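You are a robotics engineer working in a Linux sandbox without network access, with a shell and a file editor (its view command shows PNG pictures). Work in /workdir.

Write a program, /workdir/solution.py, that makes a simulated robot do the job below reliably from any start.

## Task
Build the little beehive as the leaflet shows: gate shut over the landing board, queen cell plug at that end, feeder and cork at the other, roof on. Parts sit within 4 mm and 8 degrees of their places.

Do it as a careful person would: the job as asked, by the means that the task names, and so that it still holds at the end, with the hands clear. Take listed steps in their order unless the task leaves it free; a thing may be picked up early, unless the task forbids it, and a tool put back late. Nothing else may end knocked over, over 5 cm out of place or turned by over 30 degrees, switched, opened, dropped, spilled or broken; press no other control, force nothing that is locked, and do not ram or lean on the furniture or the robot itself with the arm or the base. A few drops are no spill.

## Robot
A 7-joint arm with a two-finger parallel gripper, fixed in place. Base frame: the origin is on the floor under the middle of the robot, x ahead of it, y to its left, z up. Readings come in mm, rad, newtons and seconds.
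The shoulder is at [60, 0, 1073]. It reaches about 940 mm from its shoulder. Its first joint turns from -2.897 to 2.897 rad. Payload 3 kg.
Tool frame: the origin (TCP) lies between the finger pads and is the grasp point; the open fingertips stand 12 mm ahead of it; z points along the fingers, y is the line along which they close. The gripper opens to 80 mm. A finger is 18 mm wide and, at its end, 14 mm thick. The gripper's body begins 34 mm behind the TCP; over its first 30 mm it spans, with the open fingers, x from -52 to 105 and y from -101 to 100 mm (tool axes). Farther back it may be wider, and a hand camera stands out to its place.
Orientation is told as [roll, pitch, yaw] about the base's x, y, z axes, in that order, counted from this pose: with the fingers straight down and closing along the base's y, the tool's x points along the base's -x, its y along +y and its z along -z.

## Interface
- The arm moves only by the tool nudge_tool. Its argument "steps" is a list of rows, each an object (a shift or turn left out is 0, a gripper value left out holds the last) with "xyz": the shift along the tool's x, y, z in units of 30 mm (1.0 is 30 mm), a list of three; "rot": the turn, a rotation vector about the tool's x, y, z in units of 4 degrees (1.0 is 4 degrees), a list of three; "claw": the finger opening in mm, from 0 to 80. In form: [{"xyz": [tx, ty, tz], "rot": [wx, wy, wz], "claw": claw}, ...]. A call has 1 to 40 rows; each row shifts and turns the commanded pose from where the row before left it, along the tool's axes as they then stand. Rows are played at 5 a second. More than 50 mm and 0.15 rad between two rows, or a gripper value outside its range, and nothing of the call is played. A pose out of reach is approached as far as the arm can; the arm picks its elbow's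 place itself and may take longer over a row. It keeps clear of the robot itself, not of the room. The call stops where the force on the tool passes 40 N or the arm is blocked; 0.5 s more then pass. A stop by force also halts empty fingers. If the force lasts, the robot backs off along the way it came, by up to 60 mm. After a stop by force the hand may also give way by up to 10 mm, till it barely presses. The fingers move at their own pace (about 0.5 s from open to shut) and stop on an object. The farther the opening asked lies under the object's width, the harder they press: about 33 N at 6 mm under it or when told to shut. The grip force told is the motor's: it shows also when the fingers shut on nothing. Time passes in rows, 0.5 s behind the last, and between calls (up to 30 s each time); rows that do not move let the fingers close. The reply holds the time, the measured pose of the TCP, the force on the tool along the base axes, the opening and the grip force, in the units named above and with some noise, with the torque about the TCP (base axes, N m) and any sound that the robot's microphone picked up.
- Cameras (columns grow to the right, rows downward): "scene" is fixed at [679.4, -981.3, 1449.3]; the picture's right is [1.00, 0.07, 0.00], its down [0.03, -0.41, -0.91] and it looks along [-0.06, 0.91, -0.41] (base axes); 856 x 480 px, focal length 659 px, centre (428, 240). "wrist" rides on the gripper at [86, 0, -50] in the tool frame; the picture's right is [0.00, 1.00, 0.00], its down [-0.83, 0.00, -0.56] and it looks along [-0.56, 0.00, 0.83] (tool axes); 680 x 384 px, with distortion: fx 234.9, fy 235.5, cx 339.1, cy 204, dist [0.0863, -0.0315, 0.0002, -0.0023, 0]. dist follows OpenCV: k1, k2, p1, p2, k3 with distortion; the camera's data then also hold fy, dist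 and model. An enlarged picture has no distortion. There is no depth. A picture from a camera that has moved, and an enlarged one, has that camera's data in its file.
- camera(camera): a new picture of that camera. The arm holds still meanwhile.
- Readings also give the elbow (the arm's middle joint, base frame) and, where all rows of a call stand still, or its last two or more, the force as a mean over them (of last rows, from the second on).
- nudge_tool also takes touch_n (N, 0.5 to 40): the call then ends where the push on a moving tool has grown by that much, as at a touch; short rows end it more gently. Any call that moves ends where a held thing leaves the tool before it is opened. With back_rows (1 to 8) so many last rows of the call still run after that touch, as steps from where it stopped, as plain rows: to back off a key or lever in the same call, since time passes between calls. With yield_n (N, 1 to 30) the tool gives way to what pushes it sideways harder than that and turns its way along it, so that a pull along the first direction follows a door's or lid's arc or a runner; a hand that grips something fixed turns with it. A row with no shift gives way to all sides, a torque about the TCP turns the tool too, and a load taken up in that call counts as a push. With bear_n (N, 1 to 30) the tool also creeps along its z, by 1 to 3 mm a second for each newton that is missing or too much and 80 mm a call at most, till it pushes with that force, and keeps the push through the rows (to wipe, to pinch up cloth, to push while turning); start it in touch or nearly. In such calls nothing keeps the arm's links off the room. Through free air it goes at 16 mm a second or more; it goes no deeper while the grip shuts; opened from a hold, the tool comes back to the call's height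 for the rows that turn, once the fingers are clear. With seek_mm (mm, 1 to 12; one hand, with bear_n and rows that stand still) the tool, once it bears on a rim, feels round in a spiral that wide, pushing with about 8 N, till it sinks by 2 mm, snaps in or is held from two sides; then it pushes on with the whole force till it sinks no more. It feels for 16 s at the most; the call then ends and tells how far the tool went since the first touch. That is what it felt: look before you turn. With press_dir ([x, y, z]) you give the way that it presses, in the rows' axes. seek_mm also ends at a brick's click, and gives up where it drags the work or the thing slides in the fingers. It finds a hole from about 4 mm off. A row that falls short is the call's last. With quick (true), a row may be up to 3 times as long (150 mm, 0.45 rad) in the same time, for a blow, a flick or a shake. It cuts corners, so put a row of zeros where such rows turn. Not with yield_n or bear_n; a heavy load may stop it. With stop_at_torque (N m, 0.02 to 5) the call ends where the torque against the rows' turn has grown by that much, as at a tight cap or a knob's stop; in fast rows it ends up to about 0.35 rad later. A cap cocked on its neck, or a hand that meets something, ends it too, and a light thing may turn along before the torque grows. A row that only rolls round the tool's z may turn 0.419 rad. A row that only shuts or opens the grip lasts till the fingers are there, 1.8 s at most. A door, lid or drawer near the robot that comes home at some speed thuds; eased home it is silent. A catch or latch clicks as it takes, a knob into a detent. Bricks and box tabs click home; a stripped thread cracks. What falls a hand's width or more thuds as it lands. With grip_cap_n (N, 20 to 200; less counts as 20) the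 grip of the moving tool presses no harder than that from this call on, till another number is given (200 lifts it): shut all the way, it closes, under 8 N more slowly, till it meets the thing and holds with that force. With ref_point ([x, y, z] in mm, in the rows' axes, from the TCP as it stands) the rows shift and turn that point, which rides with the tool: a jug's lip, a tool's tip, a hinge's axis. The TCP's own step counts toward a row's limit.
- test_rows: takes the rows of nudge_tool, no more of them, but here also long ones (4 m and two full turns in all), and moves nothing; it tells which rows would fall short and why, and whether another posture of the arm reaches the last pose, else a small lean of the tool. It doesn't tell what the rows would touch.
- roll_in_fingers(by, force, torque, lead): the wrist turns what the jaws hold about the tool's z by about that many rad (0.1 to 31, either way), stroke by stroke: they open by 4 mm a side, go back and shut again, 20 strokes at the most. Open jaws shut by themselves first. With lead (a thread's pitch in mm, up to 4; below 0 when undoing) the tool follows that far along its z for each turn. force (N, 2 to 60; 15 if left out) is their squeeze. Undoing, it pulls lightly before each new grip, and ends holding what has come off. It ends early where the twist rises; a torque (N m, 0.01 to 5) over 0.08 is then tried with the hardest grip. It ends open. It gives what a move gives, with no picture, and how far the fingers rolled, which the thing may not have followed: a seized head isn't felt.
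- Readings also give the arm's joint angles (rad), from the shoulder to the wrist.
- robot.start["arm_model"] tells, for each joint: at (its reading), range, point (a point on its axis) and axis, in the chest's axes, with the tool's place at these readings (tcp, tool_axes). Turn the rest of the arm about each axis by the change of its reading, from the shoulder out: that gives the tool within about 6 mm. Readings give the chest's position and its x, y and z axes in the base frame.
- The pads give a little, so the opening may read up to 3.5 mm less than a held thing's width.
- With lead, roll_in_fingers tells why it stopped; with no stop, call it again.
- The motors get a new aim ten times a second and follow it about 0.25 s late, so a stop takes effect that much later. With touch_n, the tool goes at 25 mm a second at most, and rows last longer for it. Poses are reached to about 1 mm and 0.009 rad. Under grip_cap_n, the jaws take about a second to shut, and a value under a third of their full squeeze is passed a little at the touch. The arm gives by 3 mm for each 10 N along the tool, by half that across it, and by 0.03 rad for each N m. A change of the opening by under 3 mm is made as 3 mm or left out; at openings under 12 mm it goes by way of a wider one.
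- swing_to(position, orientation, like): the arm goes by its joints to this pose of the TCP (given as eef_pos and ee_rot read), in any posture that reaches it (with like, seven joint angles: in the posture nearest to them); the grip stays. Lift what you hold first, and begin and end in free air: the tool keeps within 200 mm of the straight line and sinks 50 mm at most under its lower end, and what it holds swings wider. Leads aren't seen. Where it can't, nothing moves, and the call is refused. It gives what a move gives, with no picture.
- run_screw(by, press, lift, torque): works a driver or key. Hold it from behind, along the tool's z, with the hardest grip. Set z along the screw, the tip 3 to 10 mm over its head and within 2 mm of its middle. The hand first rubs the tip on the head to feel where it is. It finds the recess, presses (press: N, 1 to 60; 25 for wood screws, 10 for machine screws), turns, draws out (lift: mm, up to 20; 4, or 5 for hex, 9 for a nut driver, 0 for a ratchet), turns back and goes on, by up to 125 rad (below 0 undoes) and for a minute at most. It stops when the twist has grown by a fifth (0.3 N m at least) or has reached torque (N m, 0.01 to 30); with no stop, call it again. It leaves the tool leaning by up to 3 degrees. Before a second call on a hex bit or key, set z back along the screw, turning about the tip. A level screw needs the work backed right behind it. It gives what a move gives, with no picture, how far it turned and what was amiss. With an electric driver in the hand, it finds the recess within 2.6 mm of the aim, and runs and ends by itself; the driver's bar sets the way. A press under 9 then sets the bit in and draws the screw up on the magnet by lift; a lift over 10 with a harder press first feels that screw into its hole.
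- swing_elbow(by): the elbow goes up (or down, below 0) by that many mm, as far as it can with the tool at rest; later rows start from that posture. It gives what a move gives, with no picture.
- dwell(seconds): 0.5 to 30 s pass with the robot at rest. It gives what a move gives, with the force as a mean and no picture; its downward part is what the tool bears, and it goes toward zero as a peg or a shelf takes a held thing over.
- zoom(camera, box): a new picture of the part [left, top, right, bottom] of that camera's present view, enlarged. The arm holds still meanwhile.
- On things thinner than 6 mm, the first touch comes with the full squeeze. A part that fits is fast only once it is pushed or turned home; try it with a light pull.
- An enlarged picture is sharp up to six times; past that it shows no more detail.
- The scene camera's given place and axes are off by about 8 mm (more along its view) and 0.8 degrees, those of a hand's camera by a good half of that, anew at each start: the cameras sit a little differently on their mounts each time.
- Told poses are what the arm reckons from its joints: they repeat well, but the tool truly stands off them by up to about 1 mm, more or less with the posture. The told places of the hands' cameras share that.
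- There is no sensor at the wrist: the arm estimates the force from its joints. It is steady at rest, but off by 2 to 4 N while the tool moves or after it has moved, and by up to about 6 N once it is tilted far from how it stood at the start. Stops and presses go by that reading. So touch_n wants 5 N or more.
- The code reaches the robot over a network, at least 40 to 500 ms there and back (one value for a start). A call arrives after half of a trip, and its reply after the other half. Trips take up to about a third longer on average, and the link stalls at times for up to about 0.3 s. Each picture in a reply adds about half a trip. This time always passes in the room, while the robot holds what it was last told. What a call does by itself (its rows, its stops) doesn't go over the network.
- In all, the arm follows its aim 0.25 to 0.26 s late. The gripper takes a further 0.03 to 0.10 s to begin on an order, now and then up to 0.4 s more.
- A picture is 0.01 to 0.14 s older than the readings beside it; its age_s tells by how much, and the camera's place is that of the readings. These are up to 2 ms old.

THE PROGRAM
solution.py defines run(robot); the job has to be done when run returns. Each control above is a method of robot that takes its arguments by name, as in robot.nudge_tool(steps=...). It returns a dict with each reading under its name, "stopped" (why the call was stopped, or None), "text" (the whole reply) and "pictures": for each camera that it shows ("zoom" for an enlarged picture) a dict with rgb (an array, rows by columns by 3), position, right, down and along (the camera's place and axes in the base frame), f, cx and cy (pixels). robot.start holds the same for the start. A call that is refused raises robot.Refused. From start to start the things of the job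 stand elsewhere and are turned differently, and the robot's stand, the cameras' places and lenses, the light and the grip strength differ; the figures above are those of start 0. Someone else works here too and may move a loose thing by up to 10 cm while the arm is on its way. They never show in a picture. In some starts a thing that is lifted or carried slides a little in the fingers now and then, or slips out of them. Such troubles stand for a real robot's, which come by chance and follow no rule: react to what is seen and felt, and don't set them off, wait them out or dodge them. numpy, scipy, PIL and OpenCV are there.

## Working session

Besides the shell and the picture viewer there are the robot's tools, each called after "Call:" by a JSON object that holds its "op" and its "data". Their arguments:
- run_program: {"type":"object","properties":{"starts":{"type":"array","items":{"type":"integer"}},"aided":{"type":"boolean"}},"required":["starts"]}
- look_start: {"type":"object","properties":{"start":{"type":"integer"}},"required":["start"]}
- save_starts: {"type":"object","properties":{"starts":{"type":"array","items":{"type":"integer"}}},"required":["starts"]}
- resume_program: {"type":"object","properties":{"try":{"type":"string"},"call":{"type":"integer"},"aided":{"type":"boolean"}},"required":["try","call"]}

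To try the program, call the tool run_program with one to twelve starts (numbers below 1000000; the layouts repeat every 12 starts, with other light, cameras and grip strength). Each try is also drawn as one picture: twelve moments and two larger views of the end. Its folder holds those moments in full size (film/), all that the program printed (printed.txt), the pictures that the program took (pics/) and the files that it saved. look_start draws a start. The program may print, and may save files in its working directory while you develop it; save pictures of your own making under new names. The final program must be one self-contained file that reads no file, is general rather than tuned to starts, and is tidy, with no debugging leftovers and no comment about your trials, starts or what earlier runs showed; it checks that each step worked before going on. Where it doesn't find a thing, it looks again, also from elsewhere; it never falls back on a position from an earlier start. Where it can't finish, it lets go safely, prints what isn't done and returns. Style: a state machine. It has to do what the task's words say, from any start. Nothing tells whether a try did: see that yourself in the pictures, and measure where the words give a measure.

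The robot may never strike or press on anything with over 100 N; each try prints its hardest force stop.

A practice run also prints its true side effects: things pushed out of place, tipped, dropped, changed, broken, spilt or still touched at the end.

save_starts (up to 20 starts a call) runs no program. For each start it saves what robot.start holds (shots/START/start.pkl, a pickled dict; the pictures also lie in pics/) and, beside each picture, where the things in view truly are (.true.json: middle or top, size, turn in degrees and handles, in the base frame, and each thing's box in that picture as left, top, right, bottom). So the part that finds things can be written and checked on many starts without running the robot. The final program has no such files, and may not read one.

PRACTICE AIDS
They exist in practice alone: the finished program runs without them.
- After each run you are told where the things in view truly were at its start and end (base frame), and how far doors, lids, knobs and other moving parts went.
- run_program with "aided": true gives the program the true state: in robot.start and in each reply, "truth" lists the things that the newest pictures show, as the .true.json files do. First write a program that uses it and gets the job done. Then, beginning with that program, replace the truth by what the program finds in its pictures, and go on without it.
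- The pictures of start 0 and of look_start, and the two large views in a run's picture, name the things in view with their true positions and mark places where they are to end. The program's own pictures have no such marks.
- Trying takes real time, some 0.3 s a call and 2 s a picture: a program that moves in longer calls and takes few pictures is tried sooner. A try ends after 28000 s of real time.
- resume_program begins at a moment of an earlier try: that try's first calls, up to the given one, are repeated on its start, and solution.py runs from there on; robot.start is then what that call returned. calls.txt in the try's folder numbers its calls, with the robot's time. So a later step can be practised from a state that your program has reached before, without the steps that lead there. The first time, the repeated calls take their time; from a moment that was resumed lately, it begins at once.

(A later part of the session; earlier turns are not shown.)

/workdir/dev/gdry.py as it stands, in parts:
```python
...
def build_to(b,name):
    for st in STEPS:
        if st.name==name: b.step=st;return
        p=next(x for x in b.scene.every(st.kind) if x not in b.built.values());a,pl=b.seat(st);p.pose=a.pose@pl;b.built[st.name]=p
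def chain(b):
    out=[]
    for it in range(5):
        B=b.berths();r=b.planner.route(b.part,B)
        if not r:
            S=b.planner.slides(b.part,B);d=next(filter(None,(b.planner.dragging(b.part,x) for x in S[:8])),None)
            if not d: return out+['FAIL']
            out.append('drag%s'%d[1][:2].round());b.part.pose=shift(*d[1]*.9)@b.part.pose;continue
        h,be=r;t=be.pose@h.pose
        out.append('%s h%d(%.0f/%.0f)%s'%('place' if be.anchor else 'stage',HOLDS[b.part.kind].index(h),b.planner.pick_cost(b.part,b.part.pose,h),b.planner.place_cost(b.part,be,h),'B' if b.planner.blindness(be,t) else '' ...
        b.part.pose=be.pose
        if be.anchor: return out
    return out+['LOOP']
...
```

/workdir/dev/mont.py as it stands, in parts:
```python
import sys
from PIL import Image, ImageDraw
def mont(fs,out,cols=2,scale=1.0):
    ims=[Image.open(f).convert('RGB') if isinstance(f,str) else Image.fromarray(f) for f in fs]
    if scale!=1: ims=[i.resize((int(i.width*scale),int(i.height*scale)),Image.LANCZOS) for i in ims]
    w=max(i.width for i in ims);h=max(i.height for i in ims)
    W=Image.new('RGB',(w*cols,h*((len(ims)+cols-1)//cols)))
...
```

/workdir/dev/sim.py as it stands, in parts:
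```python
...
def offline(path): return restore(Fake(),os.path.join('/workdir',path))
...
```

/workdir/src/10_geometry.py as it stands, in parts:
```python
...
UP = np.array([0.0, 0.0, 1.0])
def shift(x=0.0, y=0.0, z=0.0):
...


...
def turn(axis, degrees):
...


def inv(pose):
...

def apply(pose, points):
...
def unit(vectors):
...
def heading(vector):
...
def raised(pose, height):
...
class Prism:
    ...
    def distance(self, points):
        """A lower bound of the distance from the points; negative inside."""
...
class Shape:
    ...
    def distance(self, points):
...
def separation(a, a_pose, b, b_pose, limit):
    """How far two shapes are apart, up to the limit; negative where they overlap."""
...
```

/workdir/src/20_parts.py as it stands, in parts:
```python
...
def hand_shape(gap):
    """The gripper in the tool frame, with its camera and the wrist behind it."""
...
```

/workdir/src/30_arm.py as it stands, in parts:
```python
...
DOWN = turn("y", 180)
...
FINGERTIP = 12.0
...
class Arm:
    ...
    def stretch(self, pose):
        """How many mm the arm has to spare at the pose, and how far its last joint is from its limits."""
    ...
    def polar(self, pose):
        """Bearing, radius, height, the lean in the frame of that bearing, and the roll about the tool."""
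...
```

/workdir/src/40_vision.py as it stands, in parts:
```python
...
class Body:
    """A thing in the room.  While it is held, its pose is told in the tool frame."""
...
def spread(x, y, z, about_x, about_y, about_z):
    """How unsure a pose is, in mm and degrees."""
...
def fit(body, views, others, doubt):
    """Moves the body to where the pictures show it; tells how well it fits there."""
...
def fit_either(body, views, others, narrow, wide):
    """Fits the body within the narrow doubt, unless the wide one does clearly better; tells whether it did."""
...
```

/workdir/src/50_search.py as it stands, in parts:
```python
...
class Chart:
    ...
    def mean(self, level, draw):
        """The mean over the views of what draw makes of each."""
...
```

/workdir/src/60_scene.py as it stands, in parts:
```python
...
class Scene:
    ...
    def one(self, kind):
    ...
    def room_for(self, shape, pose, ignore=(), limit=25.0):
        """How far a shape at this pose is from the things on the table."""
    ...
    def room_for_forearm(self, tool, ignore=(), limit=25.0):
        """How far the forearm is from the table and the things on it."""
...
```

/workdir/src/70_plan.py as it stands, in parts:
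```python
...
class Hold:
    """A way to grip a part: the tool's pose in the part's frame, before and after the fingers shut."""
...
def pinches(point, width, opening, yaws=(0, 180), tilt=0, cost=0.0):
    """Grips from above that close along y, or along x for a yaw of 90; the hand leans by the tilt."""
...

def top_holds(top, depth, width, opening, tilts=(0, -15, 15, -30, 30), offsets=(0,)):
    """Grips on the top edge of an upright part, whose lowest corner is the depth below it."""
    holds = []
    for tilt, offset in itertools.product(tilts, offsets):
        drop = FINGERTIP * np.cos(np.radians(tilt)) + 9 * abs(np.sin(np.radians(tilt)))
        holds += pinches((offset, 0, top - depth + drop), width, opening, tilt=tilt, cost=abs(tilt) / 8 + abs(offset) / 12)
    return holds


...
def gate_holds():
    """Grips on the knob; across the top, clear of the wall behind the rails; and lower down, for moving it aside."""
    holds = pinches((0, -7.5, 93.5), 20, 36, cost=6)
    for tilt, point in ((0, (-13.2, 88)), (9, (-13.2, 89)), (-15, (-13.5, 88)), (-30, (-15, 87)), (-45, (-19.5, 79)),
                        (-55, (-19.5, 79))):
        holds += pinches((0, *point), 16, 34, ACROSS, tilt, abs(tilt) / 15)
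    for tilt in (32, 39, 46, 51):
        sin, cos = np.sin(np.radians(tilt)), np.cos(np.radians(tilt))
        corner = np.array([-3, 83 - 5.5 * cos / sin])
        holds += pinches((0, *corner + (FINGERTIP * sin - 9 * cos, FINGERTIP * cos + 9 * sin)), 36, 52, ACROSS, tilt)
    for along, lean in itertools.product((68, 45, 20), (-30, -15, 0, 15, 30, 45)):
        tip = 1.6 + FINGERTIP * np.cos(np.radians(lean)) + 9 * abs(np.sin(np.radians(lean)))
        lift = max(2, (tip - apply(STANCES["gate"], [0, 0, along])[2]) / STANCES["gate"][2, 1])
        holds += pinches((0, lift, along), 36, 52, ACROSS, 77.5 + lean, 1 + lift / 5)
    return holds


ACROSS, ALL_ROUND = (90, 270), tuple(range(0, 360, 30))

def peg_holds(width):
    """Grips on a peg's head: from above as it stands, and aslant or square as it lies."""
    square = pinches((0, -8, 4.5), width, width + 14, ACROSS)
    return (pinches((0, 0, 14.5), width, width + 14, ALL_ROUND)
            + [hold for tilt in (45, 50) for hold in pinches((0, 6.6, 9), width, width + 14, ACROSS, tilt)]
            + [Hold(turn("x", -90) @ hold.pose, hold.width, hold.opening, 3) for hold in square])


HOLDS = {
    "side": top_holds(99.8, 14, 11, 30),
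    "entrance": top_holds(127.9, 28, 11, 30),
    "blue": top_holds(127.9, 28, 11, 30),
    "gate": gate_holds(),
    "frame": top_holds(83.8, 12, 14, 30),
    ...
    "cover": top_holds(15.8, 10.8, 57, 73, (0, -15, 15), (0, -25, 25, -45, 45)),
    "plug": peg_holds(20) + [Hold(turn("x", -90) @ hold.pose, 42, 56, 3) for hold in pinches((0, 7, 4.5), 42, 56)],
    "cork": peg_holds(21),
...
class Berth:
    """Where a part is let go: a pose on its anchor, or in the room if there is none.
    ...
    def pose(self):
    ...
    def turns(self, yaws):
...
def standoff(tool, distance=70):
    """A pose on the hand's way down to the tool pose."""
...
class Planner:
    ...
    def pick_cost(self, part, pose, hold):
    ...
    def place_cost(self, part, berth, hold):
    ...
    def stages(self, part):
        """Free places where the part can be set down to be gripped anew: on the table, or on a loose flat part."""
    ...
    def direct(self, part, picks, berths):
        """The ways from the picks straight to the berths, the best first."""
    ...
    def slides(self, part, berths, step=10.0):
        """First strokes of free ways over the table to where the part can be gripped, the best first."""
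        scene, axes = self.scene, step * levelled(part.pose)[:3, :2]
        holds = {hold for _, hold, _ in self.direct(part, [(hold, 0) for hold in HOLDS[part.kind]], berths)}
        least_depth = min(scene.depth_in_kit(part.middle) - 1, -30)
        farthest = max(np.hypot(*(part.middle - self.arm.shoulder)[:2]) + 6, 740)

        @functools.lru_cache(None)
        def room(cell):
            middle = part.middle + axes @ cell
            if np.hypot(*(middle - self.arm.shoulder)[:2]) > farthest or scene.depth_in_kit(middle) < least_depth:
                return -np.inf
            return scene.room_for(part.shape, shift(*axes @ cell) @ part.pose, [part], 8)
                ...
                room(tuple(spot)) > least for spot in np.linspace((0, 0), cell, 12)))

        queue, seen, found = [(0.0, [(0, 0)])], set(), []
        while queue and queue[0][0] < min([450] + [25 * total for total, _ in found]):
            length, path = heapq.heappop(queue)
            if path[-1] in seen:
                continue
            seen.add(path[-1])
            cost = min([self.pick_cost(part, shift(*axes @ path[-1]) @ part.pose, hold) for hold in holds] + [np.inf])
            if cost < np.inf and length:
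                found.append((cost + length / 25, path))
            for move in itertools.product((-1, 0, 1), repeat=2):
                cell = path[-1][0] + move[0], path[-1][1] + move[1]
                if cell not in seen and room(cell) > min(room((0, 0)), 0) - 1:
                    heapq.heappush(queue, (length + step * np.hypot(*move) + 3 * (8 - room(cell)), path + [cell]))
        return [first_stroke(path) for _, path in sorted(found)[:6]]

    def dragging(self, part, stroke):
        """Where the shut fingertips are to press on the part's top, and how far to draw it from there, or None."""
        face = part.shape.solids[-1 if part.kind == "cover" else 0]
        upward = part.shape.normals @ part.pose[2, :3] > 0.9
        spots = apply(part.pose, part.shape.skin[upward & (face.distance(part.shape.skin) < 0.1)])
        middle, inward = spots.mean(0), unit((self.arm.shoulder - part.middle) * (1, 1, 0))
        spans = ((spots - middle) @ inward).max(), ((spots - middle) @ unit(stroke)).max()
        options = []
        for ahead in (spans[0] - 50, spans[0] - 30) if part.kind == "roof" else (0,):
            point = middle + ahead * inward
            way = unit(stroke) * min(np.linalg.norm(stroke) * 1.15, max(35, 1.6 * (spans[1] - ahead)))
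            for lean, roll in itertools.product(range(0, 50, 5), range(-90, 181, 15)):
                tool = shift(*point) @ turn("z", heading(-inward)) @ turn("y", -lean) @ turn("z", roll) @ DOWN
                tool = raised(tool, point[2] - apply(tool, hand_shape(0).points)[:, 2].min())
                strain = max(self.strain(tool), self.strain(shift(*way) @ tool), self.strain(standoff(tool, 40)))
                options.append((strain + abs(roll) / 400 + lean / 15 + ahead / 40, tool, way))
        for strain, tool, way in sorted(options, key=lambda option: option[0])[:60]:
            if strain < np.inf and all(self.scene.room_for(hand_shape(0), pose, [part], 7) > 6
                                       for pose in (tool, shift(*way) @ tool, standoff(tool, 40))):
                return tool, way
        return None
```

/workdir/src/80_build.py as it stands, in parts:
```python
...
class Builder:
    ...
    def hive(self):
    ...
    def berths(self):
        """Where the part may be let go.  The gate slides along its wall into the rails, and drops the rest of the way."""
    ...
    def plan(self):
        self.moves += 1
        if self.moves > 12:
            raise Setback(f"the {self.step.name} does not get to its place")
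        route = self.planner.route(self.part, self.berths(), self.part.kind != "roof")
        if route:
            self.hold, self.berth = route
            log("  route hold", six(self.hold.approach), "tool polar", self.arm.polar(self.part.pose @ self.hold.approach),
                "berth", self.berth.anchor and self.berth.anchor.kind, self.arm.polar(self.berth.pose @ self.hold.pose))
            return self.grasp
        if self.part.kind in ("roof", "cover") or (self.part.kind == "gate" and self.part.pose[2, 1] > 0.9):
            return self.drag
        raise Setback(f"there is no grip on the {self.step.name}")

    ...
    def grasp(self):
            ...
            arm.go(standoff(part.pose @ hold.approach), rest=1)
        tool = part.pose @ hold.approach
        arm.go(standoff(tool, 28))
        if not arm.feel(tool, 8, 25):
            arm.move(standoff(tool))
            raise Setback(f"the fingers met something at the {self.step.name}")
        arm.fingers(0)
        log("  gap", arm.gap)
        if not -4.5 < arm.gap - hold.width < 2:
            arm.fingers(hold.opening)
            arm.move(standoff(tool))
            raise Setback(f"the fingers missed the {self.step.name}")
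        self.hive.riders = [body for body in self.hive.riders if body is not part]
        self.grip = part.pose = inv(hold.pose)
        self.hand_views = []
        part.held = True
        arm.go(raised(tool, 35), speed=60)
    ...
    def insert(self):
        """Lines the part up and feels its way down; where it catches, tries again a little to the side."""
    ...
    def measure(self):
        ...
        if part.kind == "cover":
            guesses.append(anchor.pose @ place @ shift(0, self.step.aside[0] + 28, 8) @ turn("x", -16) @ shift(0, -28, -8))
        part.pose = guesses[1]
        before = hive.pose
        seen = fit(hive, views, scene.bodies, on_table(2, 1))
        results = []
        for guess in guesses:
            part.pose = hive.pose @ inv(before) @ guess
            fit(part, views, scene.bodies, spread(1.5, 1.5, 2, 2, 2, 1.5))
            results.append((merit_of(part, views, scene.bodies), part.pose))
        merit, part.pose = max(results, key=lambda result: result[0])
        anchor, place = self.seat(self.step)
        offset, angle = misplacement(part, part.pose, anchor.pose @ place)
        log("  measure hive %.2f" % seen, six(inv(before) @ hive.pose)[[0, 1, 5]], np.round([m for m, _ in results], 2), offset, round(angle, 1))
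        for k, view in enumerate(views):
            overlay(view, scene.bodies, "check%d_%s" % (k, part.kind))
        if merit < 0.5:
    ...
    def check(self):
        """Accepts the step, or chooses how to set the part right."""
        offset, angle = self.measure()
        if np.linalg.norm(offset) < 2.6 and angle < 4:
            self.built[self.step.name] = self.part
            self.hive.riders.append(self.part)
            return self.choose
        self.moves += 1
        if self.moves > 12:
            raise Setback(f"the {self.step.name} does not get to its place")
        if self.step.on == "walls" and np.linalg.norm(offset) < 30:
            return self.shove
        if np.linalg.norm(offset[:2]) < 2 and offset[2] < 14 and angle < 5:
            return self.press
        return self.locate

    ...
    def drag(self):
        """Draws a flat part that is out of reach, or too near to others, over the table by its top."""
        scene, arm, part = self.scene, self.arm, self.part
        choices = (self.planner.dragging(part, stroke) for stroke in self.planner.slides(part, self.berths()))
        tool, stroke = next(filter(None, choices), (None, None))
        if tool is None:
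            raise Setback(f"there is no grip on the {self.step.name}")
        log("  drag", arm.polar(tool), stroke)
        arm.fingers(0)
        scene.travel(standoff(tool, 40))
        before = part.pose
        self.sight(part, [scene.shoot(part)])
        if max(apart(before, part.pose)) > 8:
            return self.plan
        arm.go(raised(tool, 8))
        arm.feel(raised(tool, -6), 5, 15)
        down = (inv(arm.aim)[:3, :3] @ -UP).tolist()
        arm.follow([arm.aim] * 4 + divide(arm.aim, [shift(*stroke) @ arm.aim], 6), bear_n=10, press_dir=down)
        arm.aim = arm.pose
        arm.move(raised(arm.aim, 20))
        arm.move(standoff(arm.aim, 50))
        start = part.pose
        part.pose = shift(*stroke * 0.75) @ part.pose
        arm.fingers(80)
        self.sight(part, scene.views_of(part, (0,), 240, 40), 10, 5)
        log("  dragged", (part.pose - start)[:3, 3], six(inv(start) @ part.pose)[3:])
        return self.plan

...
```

```bash
cd /workdir; (python3 dev/gdry.py plug 5 0 1 2 3 4 5 > /tmp/a1 2>&1 &  python3 dev/gdry.py plug 5 6 7 8 9 10 11 > /tmp/a2 2>&1; wait); cat /tmp/a1 /tmp/a2 | sed 's/([0-9/]*)//g; s/ [0-9]*s |/ |/g'
```

```text
0 0 stage h18 place h13 | 0 1 stage h16 place h13 | 0 2 stage h17 place h13 | 0 3 drag[ 15. -21.] place h13 | 0 4 stage h17 place h13 | 
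1 0 FAIL | 1 1 FAIL | 1 2 FAIL | 1 3 FAIL | 1 4 FAIL | 
2 0 stage h18 place h13 | 2 1 place h13 | 2 2 stage h16 place h13 | 2 3 stage h18 place h13 | 2 4 stage h17 place h13 | 
3 0 stage h18 place h15 | 3 1 stage h17 place h15 | 3 2 stage h19 place h15 | 3 3 stage h17 place h15 | 3 4 stage h17 place h15 | 
4 0 FAIL | 4 1 stage h18 place h15 | 4 2 stage h19 place h15 | 4 3 place h13 | 4 4 stage h16 place h13 | 
5 0 place h15 | 5 1 stage h19 place h13 | 5 2 stage h17 place h13 | 5 3 stage h17 place h13 | 5 4 stage h17 place h13 | 
6 0 place h13 | 6 1 stage h18 place h13 | 6 2 stage h18 place h13 | 6 3 stage h16 place h13 | 6 4 stage h19 place h13 | 
7 0 drag[ 18. -30.] stage h19 place h15 | 7 1 stage h19 place h15 | 7 2 drag[-24.  22.] stage h19 place h15 | 7 3 stage h18 place h15 | 7 4 drag[ 13. -22.] place h13 | 
8 0 stage h17 place h13 | 8 1 FAIL | 8 2 drag[-24.  25.] drag[-26.  24.] drag[-26.  24.] drag[-12.  11.] stage h17 LOOP | 8 3 stage h19 place h13 | 8 4 FAIL | 
9 0 place h15 | 9 1 stage h18 place h13 | 9 2 FAIL | 9 3 stage h18 place h13 | 9 4 stage h16 place h13 | 
10 0 stage h18 place h15 | 10 1 stage h16 place h15 | 10 2 stage h18 place h13 | 10 3 stage h16 place h15 | 10 4 stage h18 place h13 | 
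11 0 stage h18 place h13 | 11 1 stage h19 place h13 | 11 2 drag[ 24. -25.] place h13 | 11 3 stage h16 place h13 | 11 4 stage h19 place h13 | 
```

```bash
cd /workdir; cat > /tmp/t3.py <<'E'
__name__='x'
exec(open('/workdir/dev/gdry.py').read())
b=offline('dev/L/ck1001.pkl');sc=b.scene;b.part=sc.one('plug');build_to(b,'queen cell plug');P=b.planner;B=b.berths()
for i in (13,15):
  h=HOLDS['plug'][i]
  for be in B:
    tool=be.pose@h.pose;hand=hand_shape(30)
    print(i,b.arm.polar(tool).round(1)[[1,3,4,5]],np.round(b.arm.stretch(tool)),[(x.kind,round(float(separation(hand,tool,x.shape,x.pose,9)),1)) for x in sc.bodies if separation(hand,tool,x.shape,x.pose,9)<3],round(sc.room_for_forearm(tool)))
b=offline('dev/L/ck1000.pkl');sc=b.scene;sc.bodies.append(Body('stand',shift(558,148,740)@turn('z',-48)));b.part=sc.one('gate');build_to(b,'gate');P=b.planner
print([i for i,h in enumerate(HOLDS['gate']) if P.pick_cost(b.part,b.part.pose,h)<1e9])
for st in list(P.stages(b.part))[:10]:
    print(st.pose[:3,3].round(),[i for i in range(14,22) if P.pick_cost(b.part,st.pose,HOLDS['gate'][i])<1e9],[round(P.place_cost(b.part,st,HOLDS['gate'][i]),1) for i in range(54,58)],[round(sc.room_for(hand_shape(50),st.pose@HOLDS['gate'][i].pose,[b.part]),1) for i in range(54,58)])
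E
python3 /tmp/t3.py | sed 's/np.float64//g'
```

```text
13 [707.2  -0.   -0.8  -2.8] [211. 116.] [('blue', -12.4), ('cover', 2.3), ('cover', 3.0)] 25
13 [708.    0.4  -0.7  27.5] [202. 146.] [('hive', -13.0), ('side', -6.9), ('blue', -12.6), ('feeder', 2.8), ('cover', 1.7), ('cover', -7.1)] 25
13 [710.3   0.7  -0.4  57.7] [158. 151.] [('cover', 1.7), ('cover', -3.6)] 25
13 [713.5   0.8  -0.   87.7] [ 83. 121.] [('entrance', 1.4), ('cover', 2.2), ('cover', 2.2)] 25
13 [716.9   0.7   0.4 117.7] [ 3. 91.] [('hive', -5.7), ('entrance', -1.1), ('cover', 1.7)] 25
13 [719.4   0.4   0.7 147.5] [-59.  62.] [('entrance', 0.4), ('cover', 1.7)] 25
13 [720.4   0.    0.8 177.2] [-85.  32.] [('cover', 2.3)] 25
13 [719.7  -0.4   0.7 207. ] [-67.   2.] [('entrance', 0.2), ('cover', 1.7)] 25
13 [ 717.4   -0.7    0.4 -123.2] [-10.  -4.] [('hive', -4.4), ('entrance', -1.7), ('cover', 1.7)] 25
13 [714.2  -0.8   0.  -93.3] [68. 26.] [('entrance', 1.4), ('cover', 2.4), ('cover', 2.9)] 25
13 [710.8  -0.7  -0.4 -63.3] [146.  56.] [('cover', 1.7), ('cover', -2.7)] 25
13 [708.3  -0.4  -0.7 -33.1] [196.  86.] [('hive', -13.0), ('side', -6.5), ('blue', -12.6), ('feeder', 2.2), ('cover', 1.7), ('cover', -7.8)] 25
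15 [707.2  -0.   -0.9  -2.8] [213. 116.] [('blue', -13.0), ('cover', 2.2), ('cover', 1.4)] 25
15 [708.    0.4  -0.8  27.5] [206. 146.] [('hive', -13.0), ('side', -7.7), ('blue', -12.6), ('feeder', -2.6), ('cover', 2.4), ('cover', -8.0)] 25
15 [710.3   0.7  -0.5  57.7] [161. 151.] [('side', 1.5), ('cover', 2.4), ('cover', -4.7)] 25
15 [713.5   0.9  -0.   87.7] [ 80. 121.] [('entrance', 0.2), ('cover', 2.4), ('cover', 2.4)] 25
15 [716.9   0.8   0.4 117.7] [-7. 91.] [('hive', -7.1), ('entrance', -2.5), ('cover', 2.4)] 25
15 [719.4   0.5   0.7 147.5] [-74.  62.] [('entrance', -0.4), ('cover', 2.4)] 25
15 [720.4   0.    0.9 177.2] [-103.   32.] [('cover', 2.2)] 25
15 [719.7  -0.4   0.8 207. ] [-83.   2.] [('entrance', -1.1), ('cover', 2.4)] 25
15 [ 717.4   -0.7    0.5 -123.2] [-21.  -4.] [('hive', -5.7), ('entrance', -1.7), ('cover', 2.4)] 25
15 [714.2  -0.9   0.1 -93.3] [64. 26.] [('entrance', 0.2), ('cover', 2.6)] 25
15 [710.8  -0.8  -0.4 -63.3] [147.  56.] [('side', 0.9), ('cover', 2.4), ('cover', -4.7)] 25
15 [708.3  -0.5  -0.7 -33.1] [201.  86.] [('hive', -13.0), ('side', -7.7), ('blue', -12.6), ('feeder', -3.1), ('cover', 2.4), ('cover', -8.8)] 25
[54, 55, 56, 57]
[453. 230. 742.] [] [inf, inf, inf, inf] [(-25.3), (-25.3), (-24.5), (-24.5)]
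[593. 184. 742.] [] [inf, inf, inf, inf] [(-25.5), (-25.5), (-19.4), (-19.4)]
[609. 168. 742.] [] [inf, inf, inf, inf] [(-11.1), (-11.1), (-4.4), (-4.4)]
[672. 230. 742.] [] [inf, inf, inf, inf] [(-22.7), (-22.7), (-17.2), (-17.2)]
[655. 247. 742.] [] [inf, inf, inf, inf] [(-24.3), (-24.3), (-25.1), (-25.1)]
[632. 213. 742.] [] [inf, inf, inf, inf] [(-25.4), (-25.4), (-50.0), (-50.0)]
[633. 250. 742.] [] [inf, inf, inf, inf] [(-25.3), (-25.3), (-25.4), (-25.4)]
[627. 227. 742.] [] [inf, inf, inf, inf] [(-44.5), (-44.5), (-45.2), (-45.2)]
[712. 204. 742.] [] [(4.5), inf, inf, inf] [(1.7), (-12.2), (-0.1), (-9.2)]
[392. 353. 742.] [18, 20] [inf, inf, inf, inf] [(-8.8), (-10.6), (-9.0), (-10.9)]
```

```bash
cd /workdir; python3 - <<'E'
import sys; sys.path.insert(0,'dev'); from ed import sub
sub('70_','''raised(place @ stance, 9), [part], 9) > 8:''','''raised(place @ stance, 10), [part], 9) > 7:''')
sub('70_','''            + [hold for tilt in (45, 50) for hold in pinches((0, 6.6, 9), width, width + 14, ACROSS, tilt)]''',
'''            + [hold for tilt in (41, 47, 53) for hold in pinches((0, 6.8, 14), width, width + 14, ACROSS, tilt)]''')
sub('80_','''            return Berth(anchor, raised(place, 8), (45, 25), 0.35, drop=True).turns(ALL_ROUND)''',
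'''            return Berth(anchor, raised(place, 4.5), (45, 24), 0.35, drop=True, opening=6, room=1).turns(range(0, 360, 15))''')
E
(python3 dev/gdry.py plug 4 0 1 2 3 4 5 > /tmp/a1 2>&1 &  python3 dev/gdry.py plug 4 6 7 8 9 10 11 > /tmp/a2 2>&1; wait); cat /tmp/a1 /tmp/a2 | sed 's/([0-9/]*)//g; s/ [0-9]*s |/ |/g';  python3 dev/gdry.py gate 1 0 6 9
```

```text
0 0 stage h20 place h17 | 0 1 stage h18 place h13 | 0 2 stage h19 place h17 | 0 3 place h13 | 
1 0 stage h21 place h13 | 1 1 stage h19 place h13 | 1 2 place h13 | 1 3 stage h21 place h13 | 
2 0 stage h20 place h13 | 2 1 place h17 | 2 2 stage h19 place h13 | 2 3 stage h21 place h13 | 
3 0 stage h20 place h17 | 3 1 stage h19 place h17 | 3 2 stage h21 place h17 | 3 3 stage h19 place h17 | 
4 0 FAIL | 4 1 stage h20 place h17 | 4 2 stage h20 place h13 | 4 3 place h15 | 
5 0 place h15 | 5 1 place h17 | 5 2 stage h19 place h13 | 5 3 stage h19 place h13 | 
6 0 place h17 | 6 1 stage h20 place h13 | 6 2 stage h20 place h13 | 6 3 stage h18 place h13 | 
7 0 drag[ 18. -30.] stage h21 place h17 | 7 1 place h13 | 7 2 drag[-24.  22.] stage h21 place h17 | 7 3 stage h20 place h17 | 
8 0 stage h19 place h13 | 8 1 FAIL | 8 2 drag[-24.  25.] drag[-26.  24.] drag[-26.  24.] drag[-12.  11.] stage h19 LOOP | 8 3 stage h21 place h15 | 
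9 0 place h17 | 9 1 place h17 | 9 2 FAIL | 9 3 place h17 | 
10 0 stage h20 place h17 | 10 1 stage h18 place h17 | 10 2 stage h20 place h13 | 10 3 stage h18 place h17 | 
11 0 stage h20 place h17 | 11 1 place h17 | 11 2 drag[ 17. -30.] place h13 | 11 3 stage h18 place h17 | 
0 0 stage h55(5/4) place h20(2/12) 4s | 
6 0 stage h41(3/4) place h18(2/10) 3s | 
9 0 drag[-47. -51.] drag[-51. -28.] drag[-16.   1.] stage h25(3/2) place h20(2/10) 7s | 
```

```bash
cd /workdir; python3 - <<'E'
import sys; sys.path.insert(0,'dev'); from ed import sub
s=open('src/70_plan.py').read()
a=s.index('def peg_holds'); b=s.index('HOLDS = {')
s=s[:a]+'''def peg_holds(width):
    """Grips on a peg's head: from above as it stands; aslant as it lies, to stand it up; or just to move it aside."""
    holds = pinches((0, 0, 14.5), width, width + 14, ALL_ROUND)
    holds += [hold for tilt in (41, 47, 53) for hold in pinches((0, 6.8, 14), width, width + 14, ACROSS, tilt)]
    for skew, lean in itertools.product((0, -14, 14, -28, 28), (0, 20, 40)):
        ahead, depth = lowest_corner(lean)
        lying = turn("x", -90) @ shift(y=-7) @ turn("z", skew)
        holds += [Hold(lying @ hold.pose, width + abs(skew) / 12, width + 16, 3 + abs(skew) / 7 + lean / 20)
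                  for hold in pinches((0, -ahead if lean else 0, depth - 8), width, width, ACROSS, lean)]
    return holds


'''+s[b:]
open('src/70_plan.py','w').write(s)
sub('70_','''def top_holds(''','''def lowest_corner(tilt):
    """How far the fingers' lowest corner lies from the TCP when the hand leans: towards the lean, and down."""
    sin, cos = np.sin(np.radians(abs(tilt))), np.cos(np.radians(tilt))
    return 9 * cos - FINGERTIP * sin, FINGERTIP * cos + 9 * sin


def top_holds(''')
sub('70_','''        drop = FINGERTIP * np.cos(np.radians(tilt)) + 9 * abs(np.sin(np.radians(tilt)))
        holds += pinches((offset, 0, top - depth + drop), width, opening, tilt=tilt, cost=abs(tilt) / 8 + abs(offset) / 12)''',
'''        point = offset, 0, top - depth + lowest_corner(tilt)[1]
        holds += pinches(point, width, opening, tilt=tilt, cost=abs(tilt) / 8 + abs(offset) / 12)''')
sub('70_','''        sin, cos = np.sin(np.radians(tilt)), np.cos(np.radians(tilt))
        corner = np.array([-3, 83 - 5.5 * cos / sin])
        holds += pinches((0, *corner + (FINGERTIP * sin - 9 * cos, FINGERTIP * cos + 9 * sin)), 36, 52, ACROSS, tilt)''',
'''        ahead, depth = lowest_corner(tilt)
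        holds += pinches((0, -3 - ahead, 83 - 5.5 / np.tan(np.radians(tilt)) + depth), 36, 52, ACROSS, tilt)''')
sub('70_','''        tip = 1.6 + FINGERTIP * np.cos(np.radians(lean)) + 9 * abs(np.sin(np.radians(lean)))
        lift = max(2, (tip - apply''','''        lift = max(2, (1.8 + lowest_corner(lean)[1] - apply''')
sub('80_','''        if self.part.kind in ("roof", "cover") or (self.part.kind == "gate" and self.part.pose[2, 1] > 0.9):''',
'''        if self.part.kind in ("roof", "cover") or (self.part.kind in ("gate", *PEGS) and self.part.pose[2, 1] > 0.9):''')
sub('80_','''        if not -4.5 < arm.gap - hold.width < 2:''','''        if not -4.5 < arm.gap - hold.width < 2.5:''')
E
(python3 dev/gdry.py plug 4 0 1 2 3 4 5 > /tmp/a1 2>&1 &  python3 dev/gdry.py plug 4 6 7 8 9 10 11 > /tmp/a2 2>&1; wait); cat /tmp/a1 /tmp/a2 | sed 's/([0-9/]*)//g; s/ [0-9]*s |/ |/g; s/ place h1[0-9]/./g'; W=250 ./lg 019_start40 | tail -9
```

```text
0 0 stage h48. | 0 1 stage h18. | 0 2 stage h31. | 0 3. | 
1 0 stage h49. | 1 1 stage h48. | 1 2. | 1 3 stage h49. | 
2 0 stage h48. | 2 1. | 2 2 stage h19. | 2 3 stage h49. | 
3 0 stage h48. | 3 1 stage h19. | 3 2 stage h49. | 3 3 stage h19. | 
4 0 FAIL | 4 1 stage h48. | 4 2 stage h48. | 4 3. | 
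5 0. | 5 1. | 5 2 stage h19. | 5 3 stage h19. | 
6 0. | 6 1 stage h48. | 6 2 stage h48. | 6 3 stage h18. | 
7 0 drag[ 18. -30.] stage h49. | 7 1. | 7 2 drag[-24.  22.] stage h49. | 7 3 stage h48. | 
8 0 stage h19. | 8 1 FAIL | 8 2 drag[-24.  25.] drag[-26.  24.] drag[-26.  24.] stage h43. | 8 3 stage h49. | 
9 0. | 9 1. | 9 2 stage h25. | 9 3. | 
10 0 stage h48. | 10 1 stage h18. | 10 2 stage h48. | 10 3 stage h18. | 
11 0 stage h48. | 11 1. | 11 2 drag[ 17. -30.]. | 11 3 stage h18. | 
[190 459s] STATE check first frame
[195 463s]   measure hive 0.65 [-0.07 -0.16  0.02] [1.05 0.58 1.05] [ 0.31 14.16  9.9 ] 0.3
[195 463s] STATE shove first frame
[201 469s]   shoved [-1.2 -0.9  1.4] [ 0.22  0.11 -0.53 -0.07 -0.11 -0.02]
[203 470s] STATE check first frame
[208 475s]   measure hive 0.69 [-0.29 -0.08  0.05] [0.36 1.14 0.35] [ 1.59  2.57 -0.26] 3.9
[208 475s] STATE shove first frame
[208 475s] SETBACK there is no grip on the first frame
[208 475s] STATE give_up first frame
```

```bash
cd /workdir; sed -i 's/Hold(turn("x", -90) @ hold.pose, 42, 56, 3)/Hold(turn("x", -90) @ hold.pose, 42, 56, 8)/' src/70_plan.py; cat > /tmp/t3.py <<'E'
__name__='x'
exec(open('/workdir/dev/gdry.py').read())
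b=offline('dev/L/ck1004.pkl');sc=b.scene;b.part=sc.one('plug');build_to(b,'queen cell plug');P=b.planner;B=b.berths()
print(apply(inv(b.hive.pose),b.part.pose[:3,3]),(inv(b.hive.pose)@b.part.pose)[:3,2])
for i in range(18,50,2):
    h=HOLDS['plug'][i];tool=b.part.pose@h.pose;hand=hand_shape(round(h.opening))
    print(i,[(x.kind,round(float(separation(hand,tool,x.shape,x.pose,9)),1)) for x in sc.bodies if separation(hand,tool,x.shape,x.pose,9)<2],end='; ')
S=P.slides(b.part,B);print(S,[P.dragging(b.part,x) for x in S])
E
python3 /tmp/t3.py;  python3 dev/mont.py 2 0.55 runs/019_start40/v208*
```

```text
[118.8  -62.05  10.02] [-0.75  0.66  0.  ]
18 [('hive', -25.1), ('side', -4.9), ('entrance', -0.6), ('frame', -8.9), ('frame', -6.5), ('cover', -4.9)]; 20 [('hive', -5.3), ('side', -12.6), ('frame', 1.5), ('frame', -11.7), ('frame', 0.2), ('cover', -8.5), ('cover', -2.2)]; 22 [('hive', 0.6), ('side', -2.0), ('cover', -3.9), ('stand', -4.0)]; 24 [('hive', -25.1), ('side', -10.8), ('entrance', -14.6), ('frame', 1.5), ('frame', -8.0), ('cover', -10.3), ('cover', 1.9)]; 26 [('hive', -13.8), ('side', -11.0), ('frame', -4.9), ('frame', -0.4), ('cover', -11.4), ('cover', -9.8)]; 28 [('hive', -1.1), ('cover', -2.6), ('stand', -4.6)]; 30 [('hive', -19.2), ('side', -5.8), ('frame', -0.1), ('frame', -11.7), ('cover', -2.8)]; 32 [('side', -12.8), ('frame', -6.0), ('frame', -9.8), ('cover', -5.6)]; 34 [('side', -1.8), ('frame', -3.1), ('cover', -6.5), ('stand', -0.5)]; 36 [('hive', -25.0), ('side', -20.6), ('entrance', -24.9), ('frame', -6.9), ('cover', -13.0), ('gate', -4.5)]; 38 [('hive', -20.4), ('side', -1.3), ('entrance', -7.7), ('frame', 1.7), ('cover', -1.9), ('cover', -4.9), ('gate', -1.7)]; 40 [('hive', -6.3), ('stand', -5.2)]; 42 [('hive', -19.1), ('side', -5.4), ('frame', -7.3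), ('cover', -2.8), ('stand', -0.1)]; 44 [('hive', 1.0), ('side', -9.6), ('frame', -12.4), ('cover', -5.2), ('stand', 0.4)]; 46 [('hive', -3.7), ('side', -4.4), ('frame', -2.4), ('cover', -8.0), ('stand', -2.0)]; 48 [('hive', -8.7), ('side', -24.2), ('frame', -13.9), ('frame', -18.3), ('frame', -8.6), ('cover', -13.6), ('cover', -11.5), ('stand', -5.5)]; [array([108.57, -79.45,   0.  ]), array([107.56, -69.5 ,   0.  ]), array([109.58, -89.4 ,   0.  ]), array([118.52, -78.44,   0.  ]), array([119.53, -88.39,   0.  ]), array([116.5 , -58.54,   0.  ])] [None, None, None, None, None, None]
```

View /tmp/m.png

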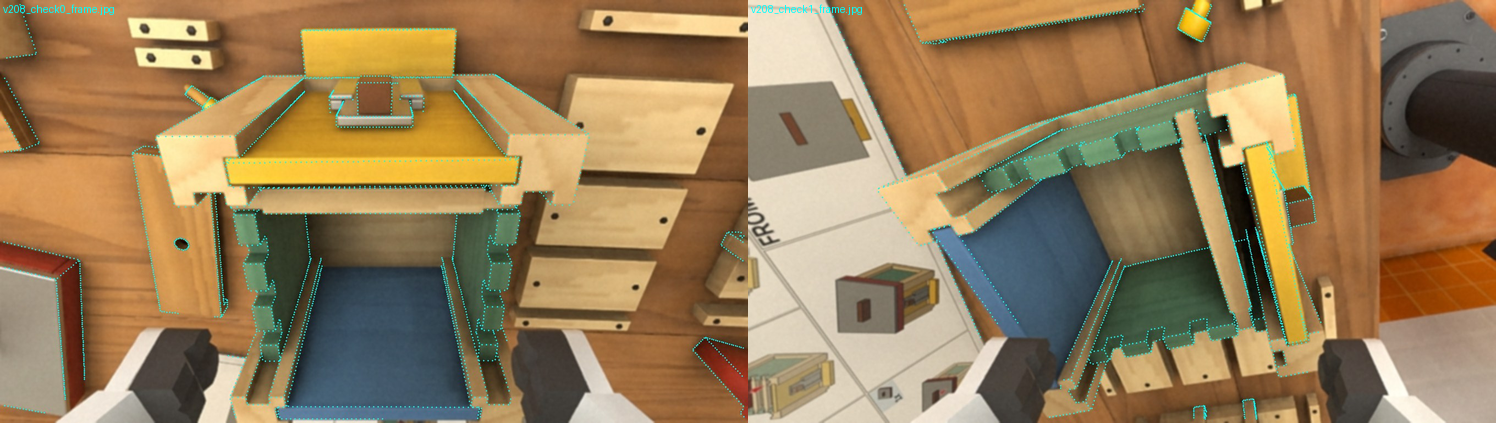

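```bash
cd /workdir; python3 - <<'E'
import sys; sys.path.insert(0,'dev'); from ed import sub
s=open('src/70_plan.py').read()
a=s.index('    def dragging(self')
s=s[:a]+'''    def dragging(self, part, stroke):
        """Where the shut fingertips are to press on the part's top, and how far to draw it from there, or None."""
        face = part.shape.solids[-1 if part.kind == "cover" else 0]
        upward = part.shape.normals @ part.pose[2, :3] > 0.9
        spots = apply(part.pose, part.shape.skin[upward & (face.distance(part.shape.skin) < 0.1)])
        middle, inward = spots.mean(0), unit((self.arm.shoulder - part.middle) * (1, 1, 0))
        if part.kind in PEGS:
            middle = apply(part.pose, 7 * UP) + 10 * UP - 6 * unit(stroke)
        spans = ((spots - middle) @ inward).max(), ((spots - middle) @ unit(stroke)).max()
        leans = [(lean, 0) for lean in range(0, 50, 5)] + list(itertools.product((15, 28), range(45, 360, 45)))
        options = []
        for ahead in (spans[0] - 50, spans[0] - 30) if part.kind == "roof" else (0,):
            point = middle + ahead * inward
            way = unit(stroke) * min(np.linalg.norm(stroke) * 1.15, max(32, 1.6 * (spans[1] - ahead)))
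            for (lean, side), roll in itertools.product(leans, range(-90, 181, 15)):
                tool = turn("z", heading(-inward) + side) @ turn("y", -lean) @ turn("z", roll - side) @ DOWN
                tool = shift(*point - apply(tool, hand_shape(0).solids[-1].outline[:, :1] * 0 + [0, 0, 0])[0]) @ tool
                options.append((0, tool, way))
        return None
'''
s=s[:s.index('                tool = shift(*point - apply')]+'''                tool = shift(*point - (FINGERTIP * tool[:3, 2] * (1, 1, 0))) @ tool
                tool = raised(tool, point[2] - apply(tool, hand_shape(0).points)[:, 2].min())
                strain = max(self.strain(tool), self.strain(shift(*way) @ tool), self.strain(standoff(tool, 40)))
                options.append((strain + abs(roll) / 400 + lean / 15 + ahead / 40, tool, way))
        for strain, tool, way in sorted(options, key=lambda option: option[0]):
            if strain < np.inf and all(self.scene.room_for(hand_shape(0), pose, [part], 5) > 4
                                       for pose in (tool, shift(*way) @ tool, standoff(tool, 40))):
                return tool, way
        return None
'''
open('src/70_plan.py','w').write(s)
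sub('70_','''            for move in itertools.product((-1, 0, 1), repeat=2):''','''            for move in itertools.product((-1, 0, 1), (0,) if part.kind in PEGS else (-1, 0, 1)):''')
sub('70_','''        """First strokes of free ways over the table to where the part can be gripped, the best first."""''',
'''        """First strokes of free ways over the table to where the part can be gripped, the best first; a peg rolls."""''')
sub('70_','''        holds = {hold for _, hold, _ in self.direct(part, [(hold, 0) for hold in HOLDS[part.kind]], berths)}
''','''        holds = HOLDS[part.kind]
        if part.kind in ("roof", "cover"):
            holds = {hold for _, hold, _ in self.direct(part, [(hold, 0) for hold in holds], berths)}
''')
sub('70_','''            cost = min([self.pick_cost(part, shift(*axes @ path[-1]) @ part.pose, hold) for hold in holds] + [np.inf])
            if cost < np.inf and length:
                found.append((cost + length / 25, path))''','''            cost = min([self.pick_cost(part, shift(*axes @ path[-1]) @ part.pose, hold) for hold in holds] + [np.inf])
            if cost < np.inf and length:
                found.append((cost + length / 25, path))''')
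sub('80_','''        part.pose = shift(*stroke * 0.75) @ part.pose''','''        part.pose = shift(*stroke * (0.5 if part.kind in PEGS else 0.85)) @ part.pose''')
sub('80_','''bear_n=10, press_dir=down)''','''bear_n=7 if part.kind in PEGS else 10, press_dir=down)''')
sub('80_','''            fit(part, views, scene.bodies, spread(1.5, 1.5, 2, 2, 2, 1.5))''','''            fit_either(part, views, scene.bodies, spread(1.5, 1.5, 1.5, 0.3, 0.3, 1), spread(2, 2, 3, 3, 3, 2))''')
sub('80_','''        if np.linalg.norm(offset) < 2.6 and angle < 4:''','''        leeway = 1.4 if self.moves > 2 else 1
        if np.linalg.norm(offset) < 2.6 * leeway and angle < 4.5 * leeway:''')
E
sed -i "s/b.part.pose=shift(\*d\[1\]\*.9)@b.part.pose/b.part.pose=shift(*d[1]*(.5 if b.part.kind in PEGS else .9))@b.part.pose/; s/for it in range(5):/for it in range(7):/" dev/gdry.py
(python3 dev/gdry.py plug 3 4 7 8 9 11 > /tmp/a1 2>&1 &  python3 dev/gdry.py gate 6 2 5 6 7 9 10 > /tmp/a2 2>&1; wait); cat /tmp/a1 /tmp/a2 | sed 's/([0-9/]*)//g; s/ place h[12][0-9]/./g'
```

```text
4 0 drag[32.  3.] stage h33. 13s | 4 1 stage h19. 4s | 4 2 stage h48. 4s | 
7 0 drag[ 6. 10.] stage h20. 7s | 7 1. 1s | 7 2 FAIL 0s | 
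8 0 stage h19. 4s | 8 1 drag[-9. -7.] drag[-9. -7.] stage h48. 5s | 8 2 FAIL 0s | 
9 0. 1s | 9 1. 0s | 9 2 stage h25. 4s | 
11 0 stage h48. 4s | 11 1. 0s | 11 2 FAIL 0s | 
2 0.B 0s | 2 1. 1s | 2 2. 0s | 2 3 FAIL 18s | 2 4.B 0s | 2 5. 0s | 
5 0 stage h38. 3s | 5 1. 0s | 5 2 stage h39. 3s | 5 3. 1s | 5 4 drag[-15.   7.] stage h50. 6s | 5 5 drag[-11. -20.]. 4s | 
6 0 stage h41. 3s | 6 1. 0s | 6 2. 0s | 6 3. 0s | 6 4 stage h27. 3s | 6 5 drag[-49.  51.] drag[-15.  21.] stage h54. 13s | 
7 0. 1s | 7 1 place h2 0s | 7 2. 0s | 7 3 drag[-36.  -0.] stage h53. 14s | 7 4 stage h39. 2s | 7 5 stage h51. 3s | 
9 0 drag[16. -1.] stage h51. 6s | 9 1. 0s | 9 2 stage h24. 4s | 9 3 stage h39. 3s | 9 4 drag[-18.  43.] stage h38. 5s | 9 5. 0s | 
10 0. 1s | 10 1 place h1 0s | 10 2 drag[-46.  52.] drag[-47.  50.] drag[-9.  8.] stage h52. 47s | 10 3 drag[-47.  52.] drag[48.  6.] drag[-56.  38.] drag[-59.  36.] stage h52. 58s | 10 4. 0s | 10 5. 0s | 
```

```bash
cd /workdir; ./mk "dict(setbacks=2)"
```

```text
2042 solution.py
```

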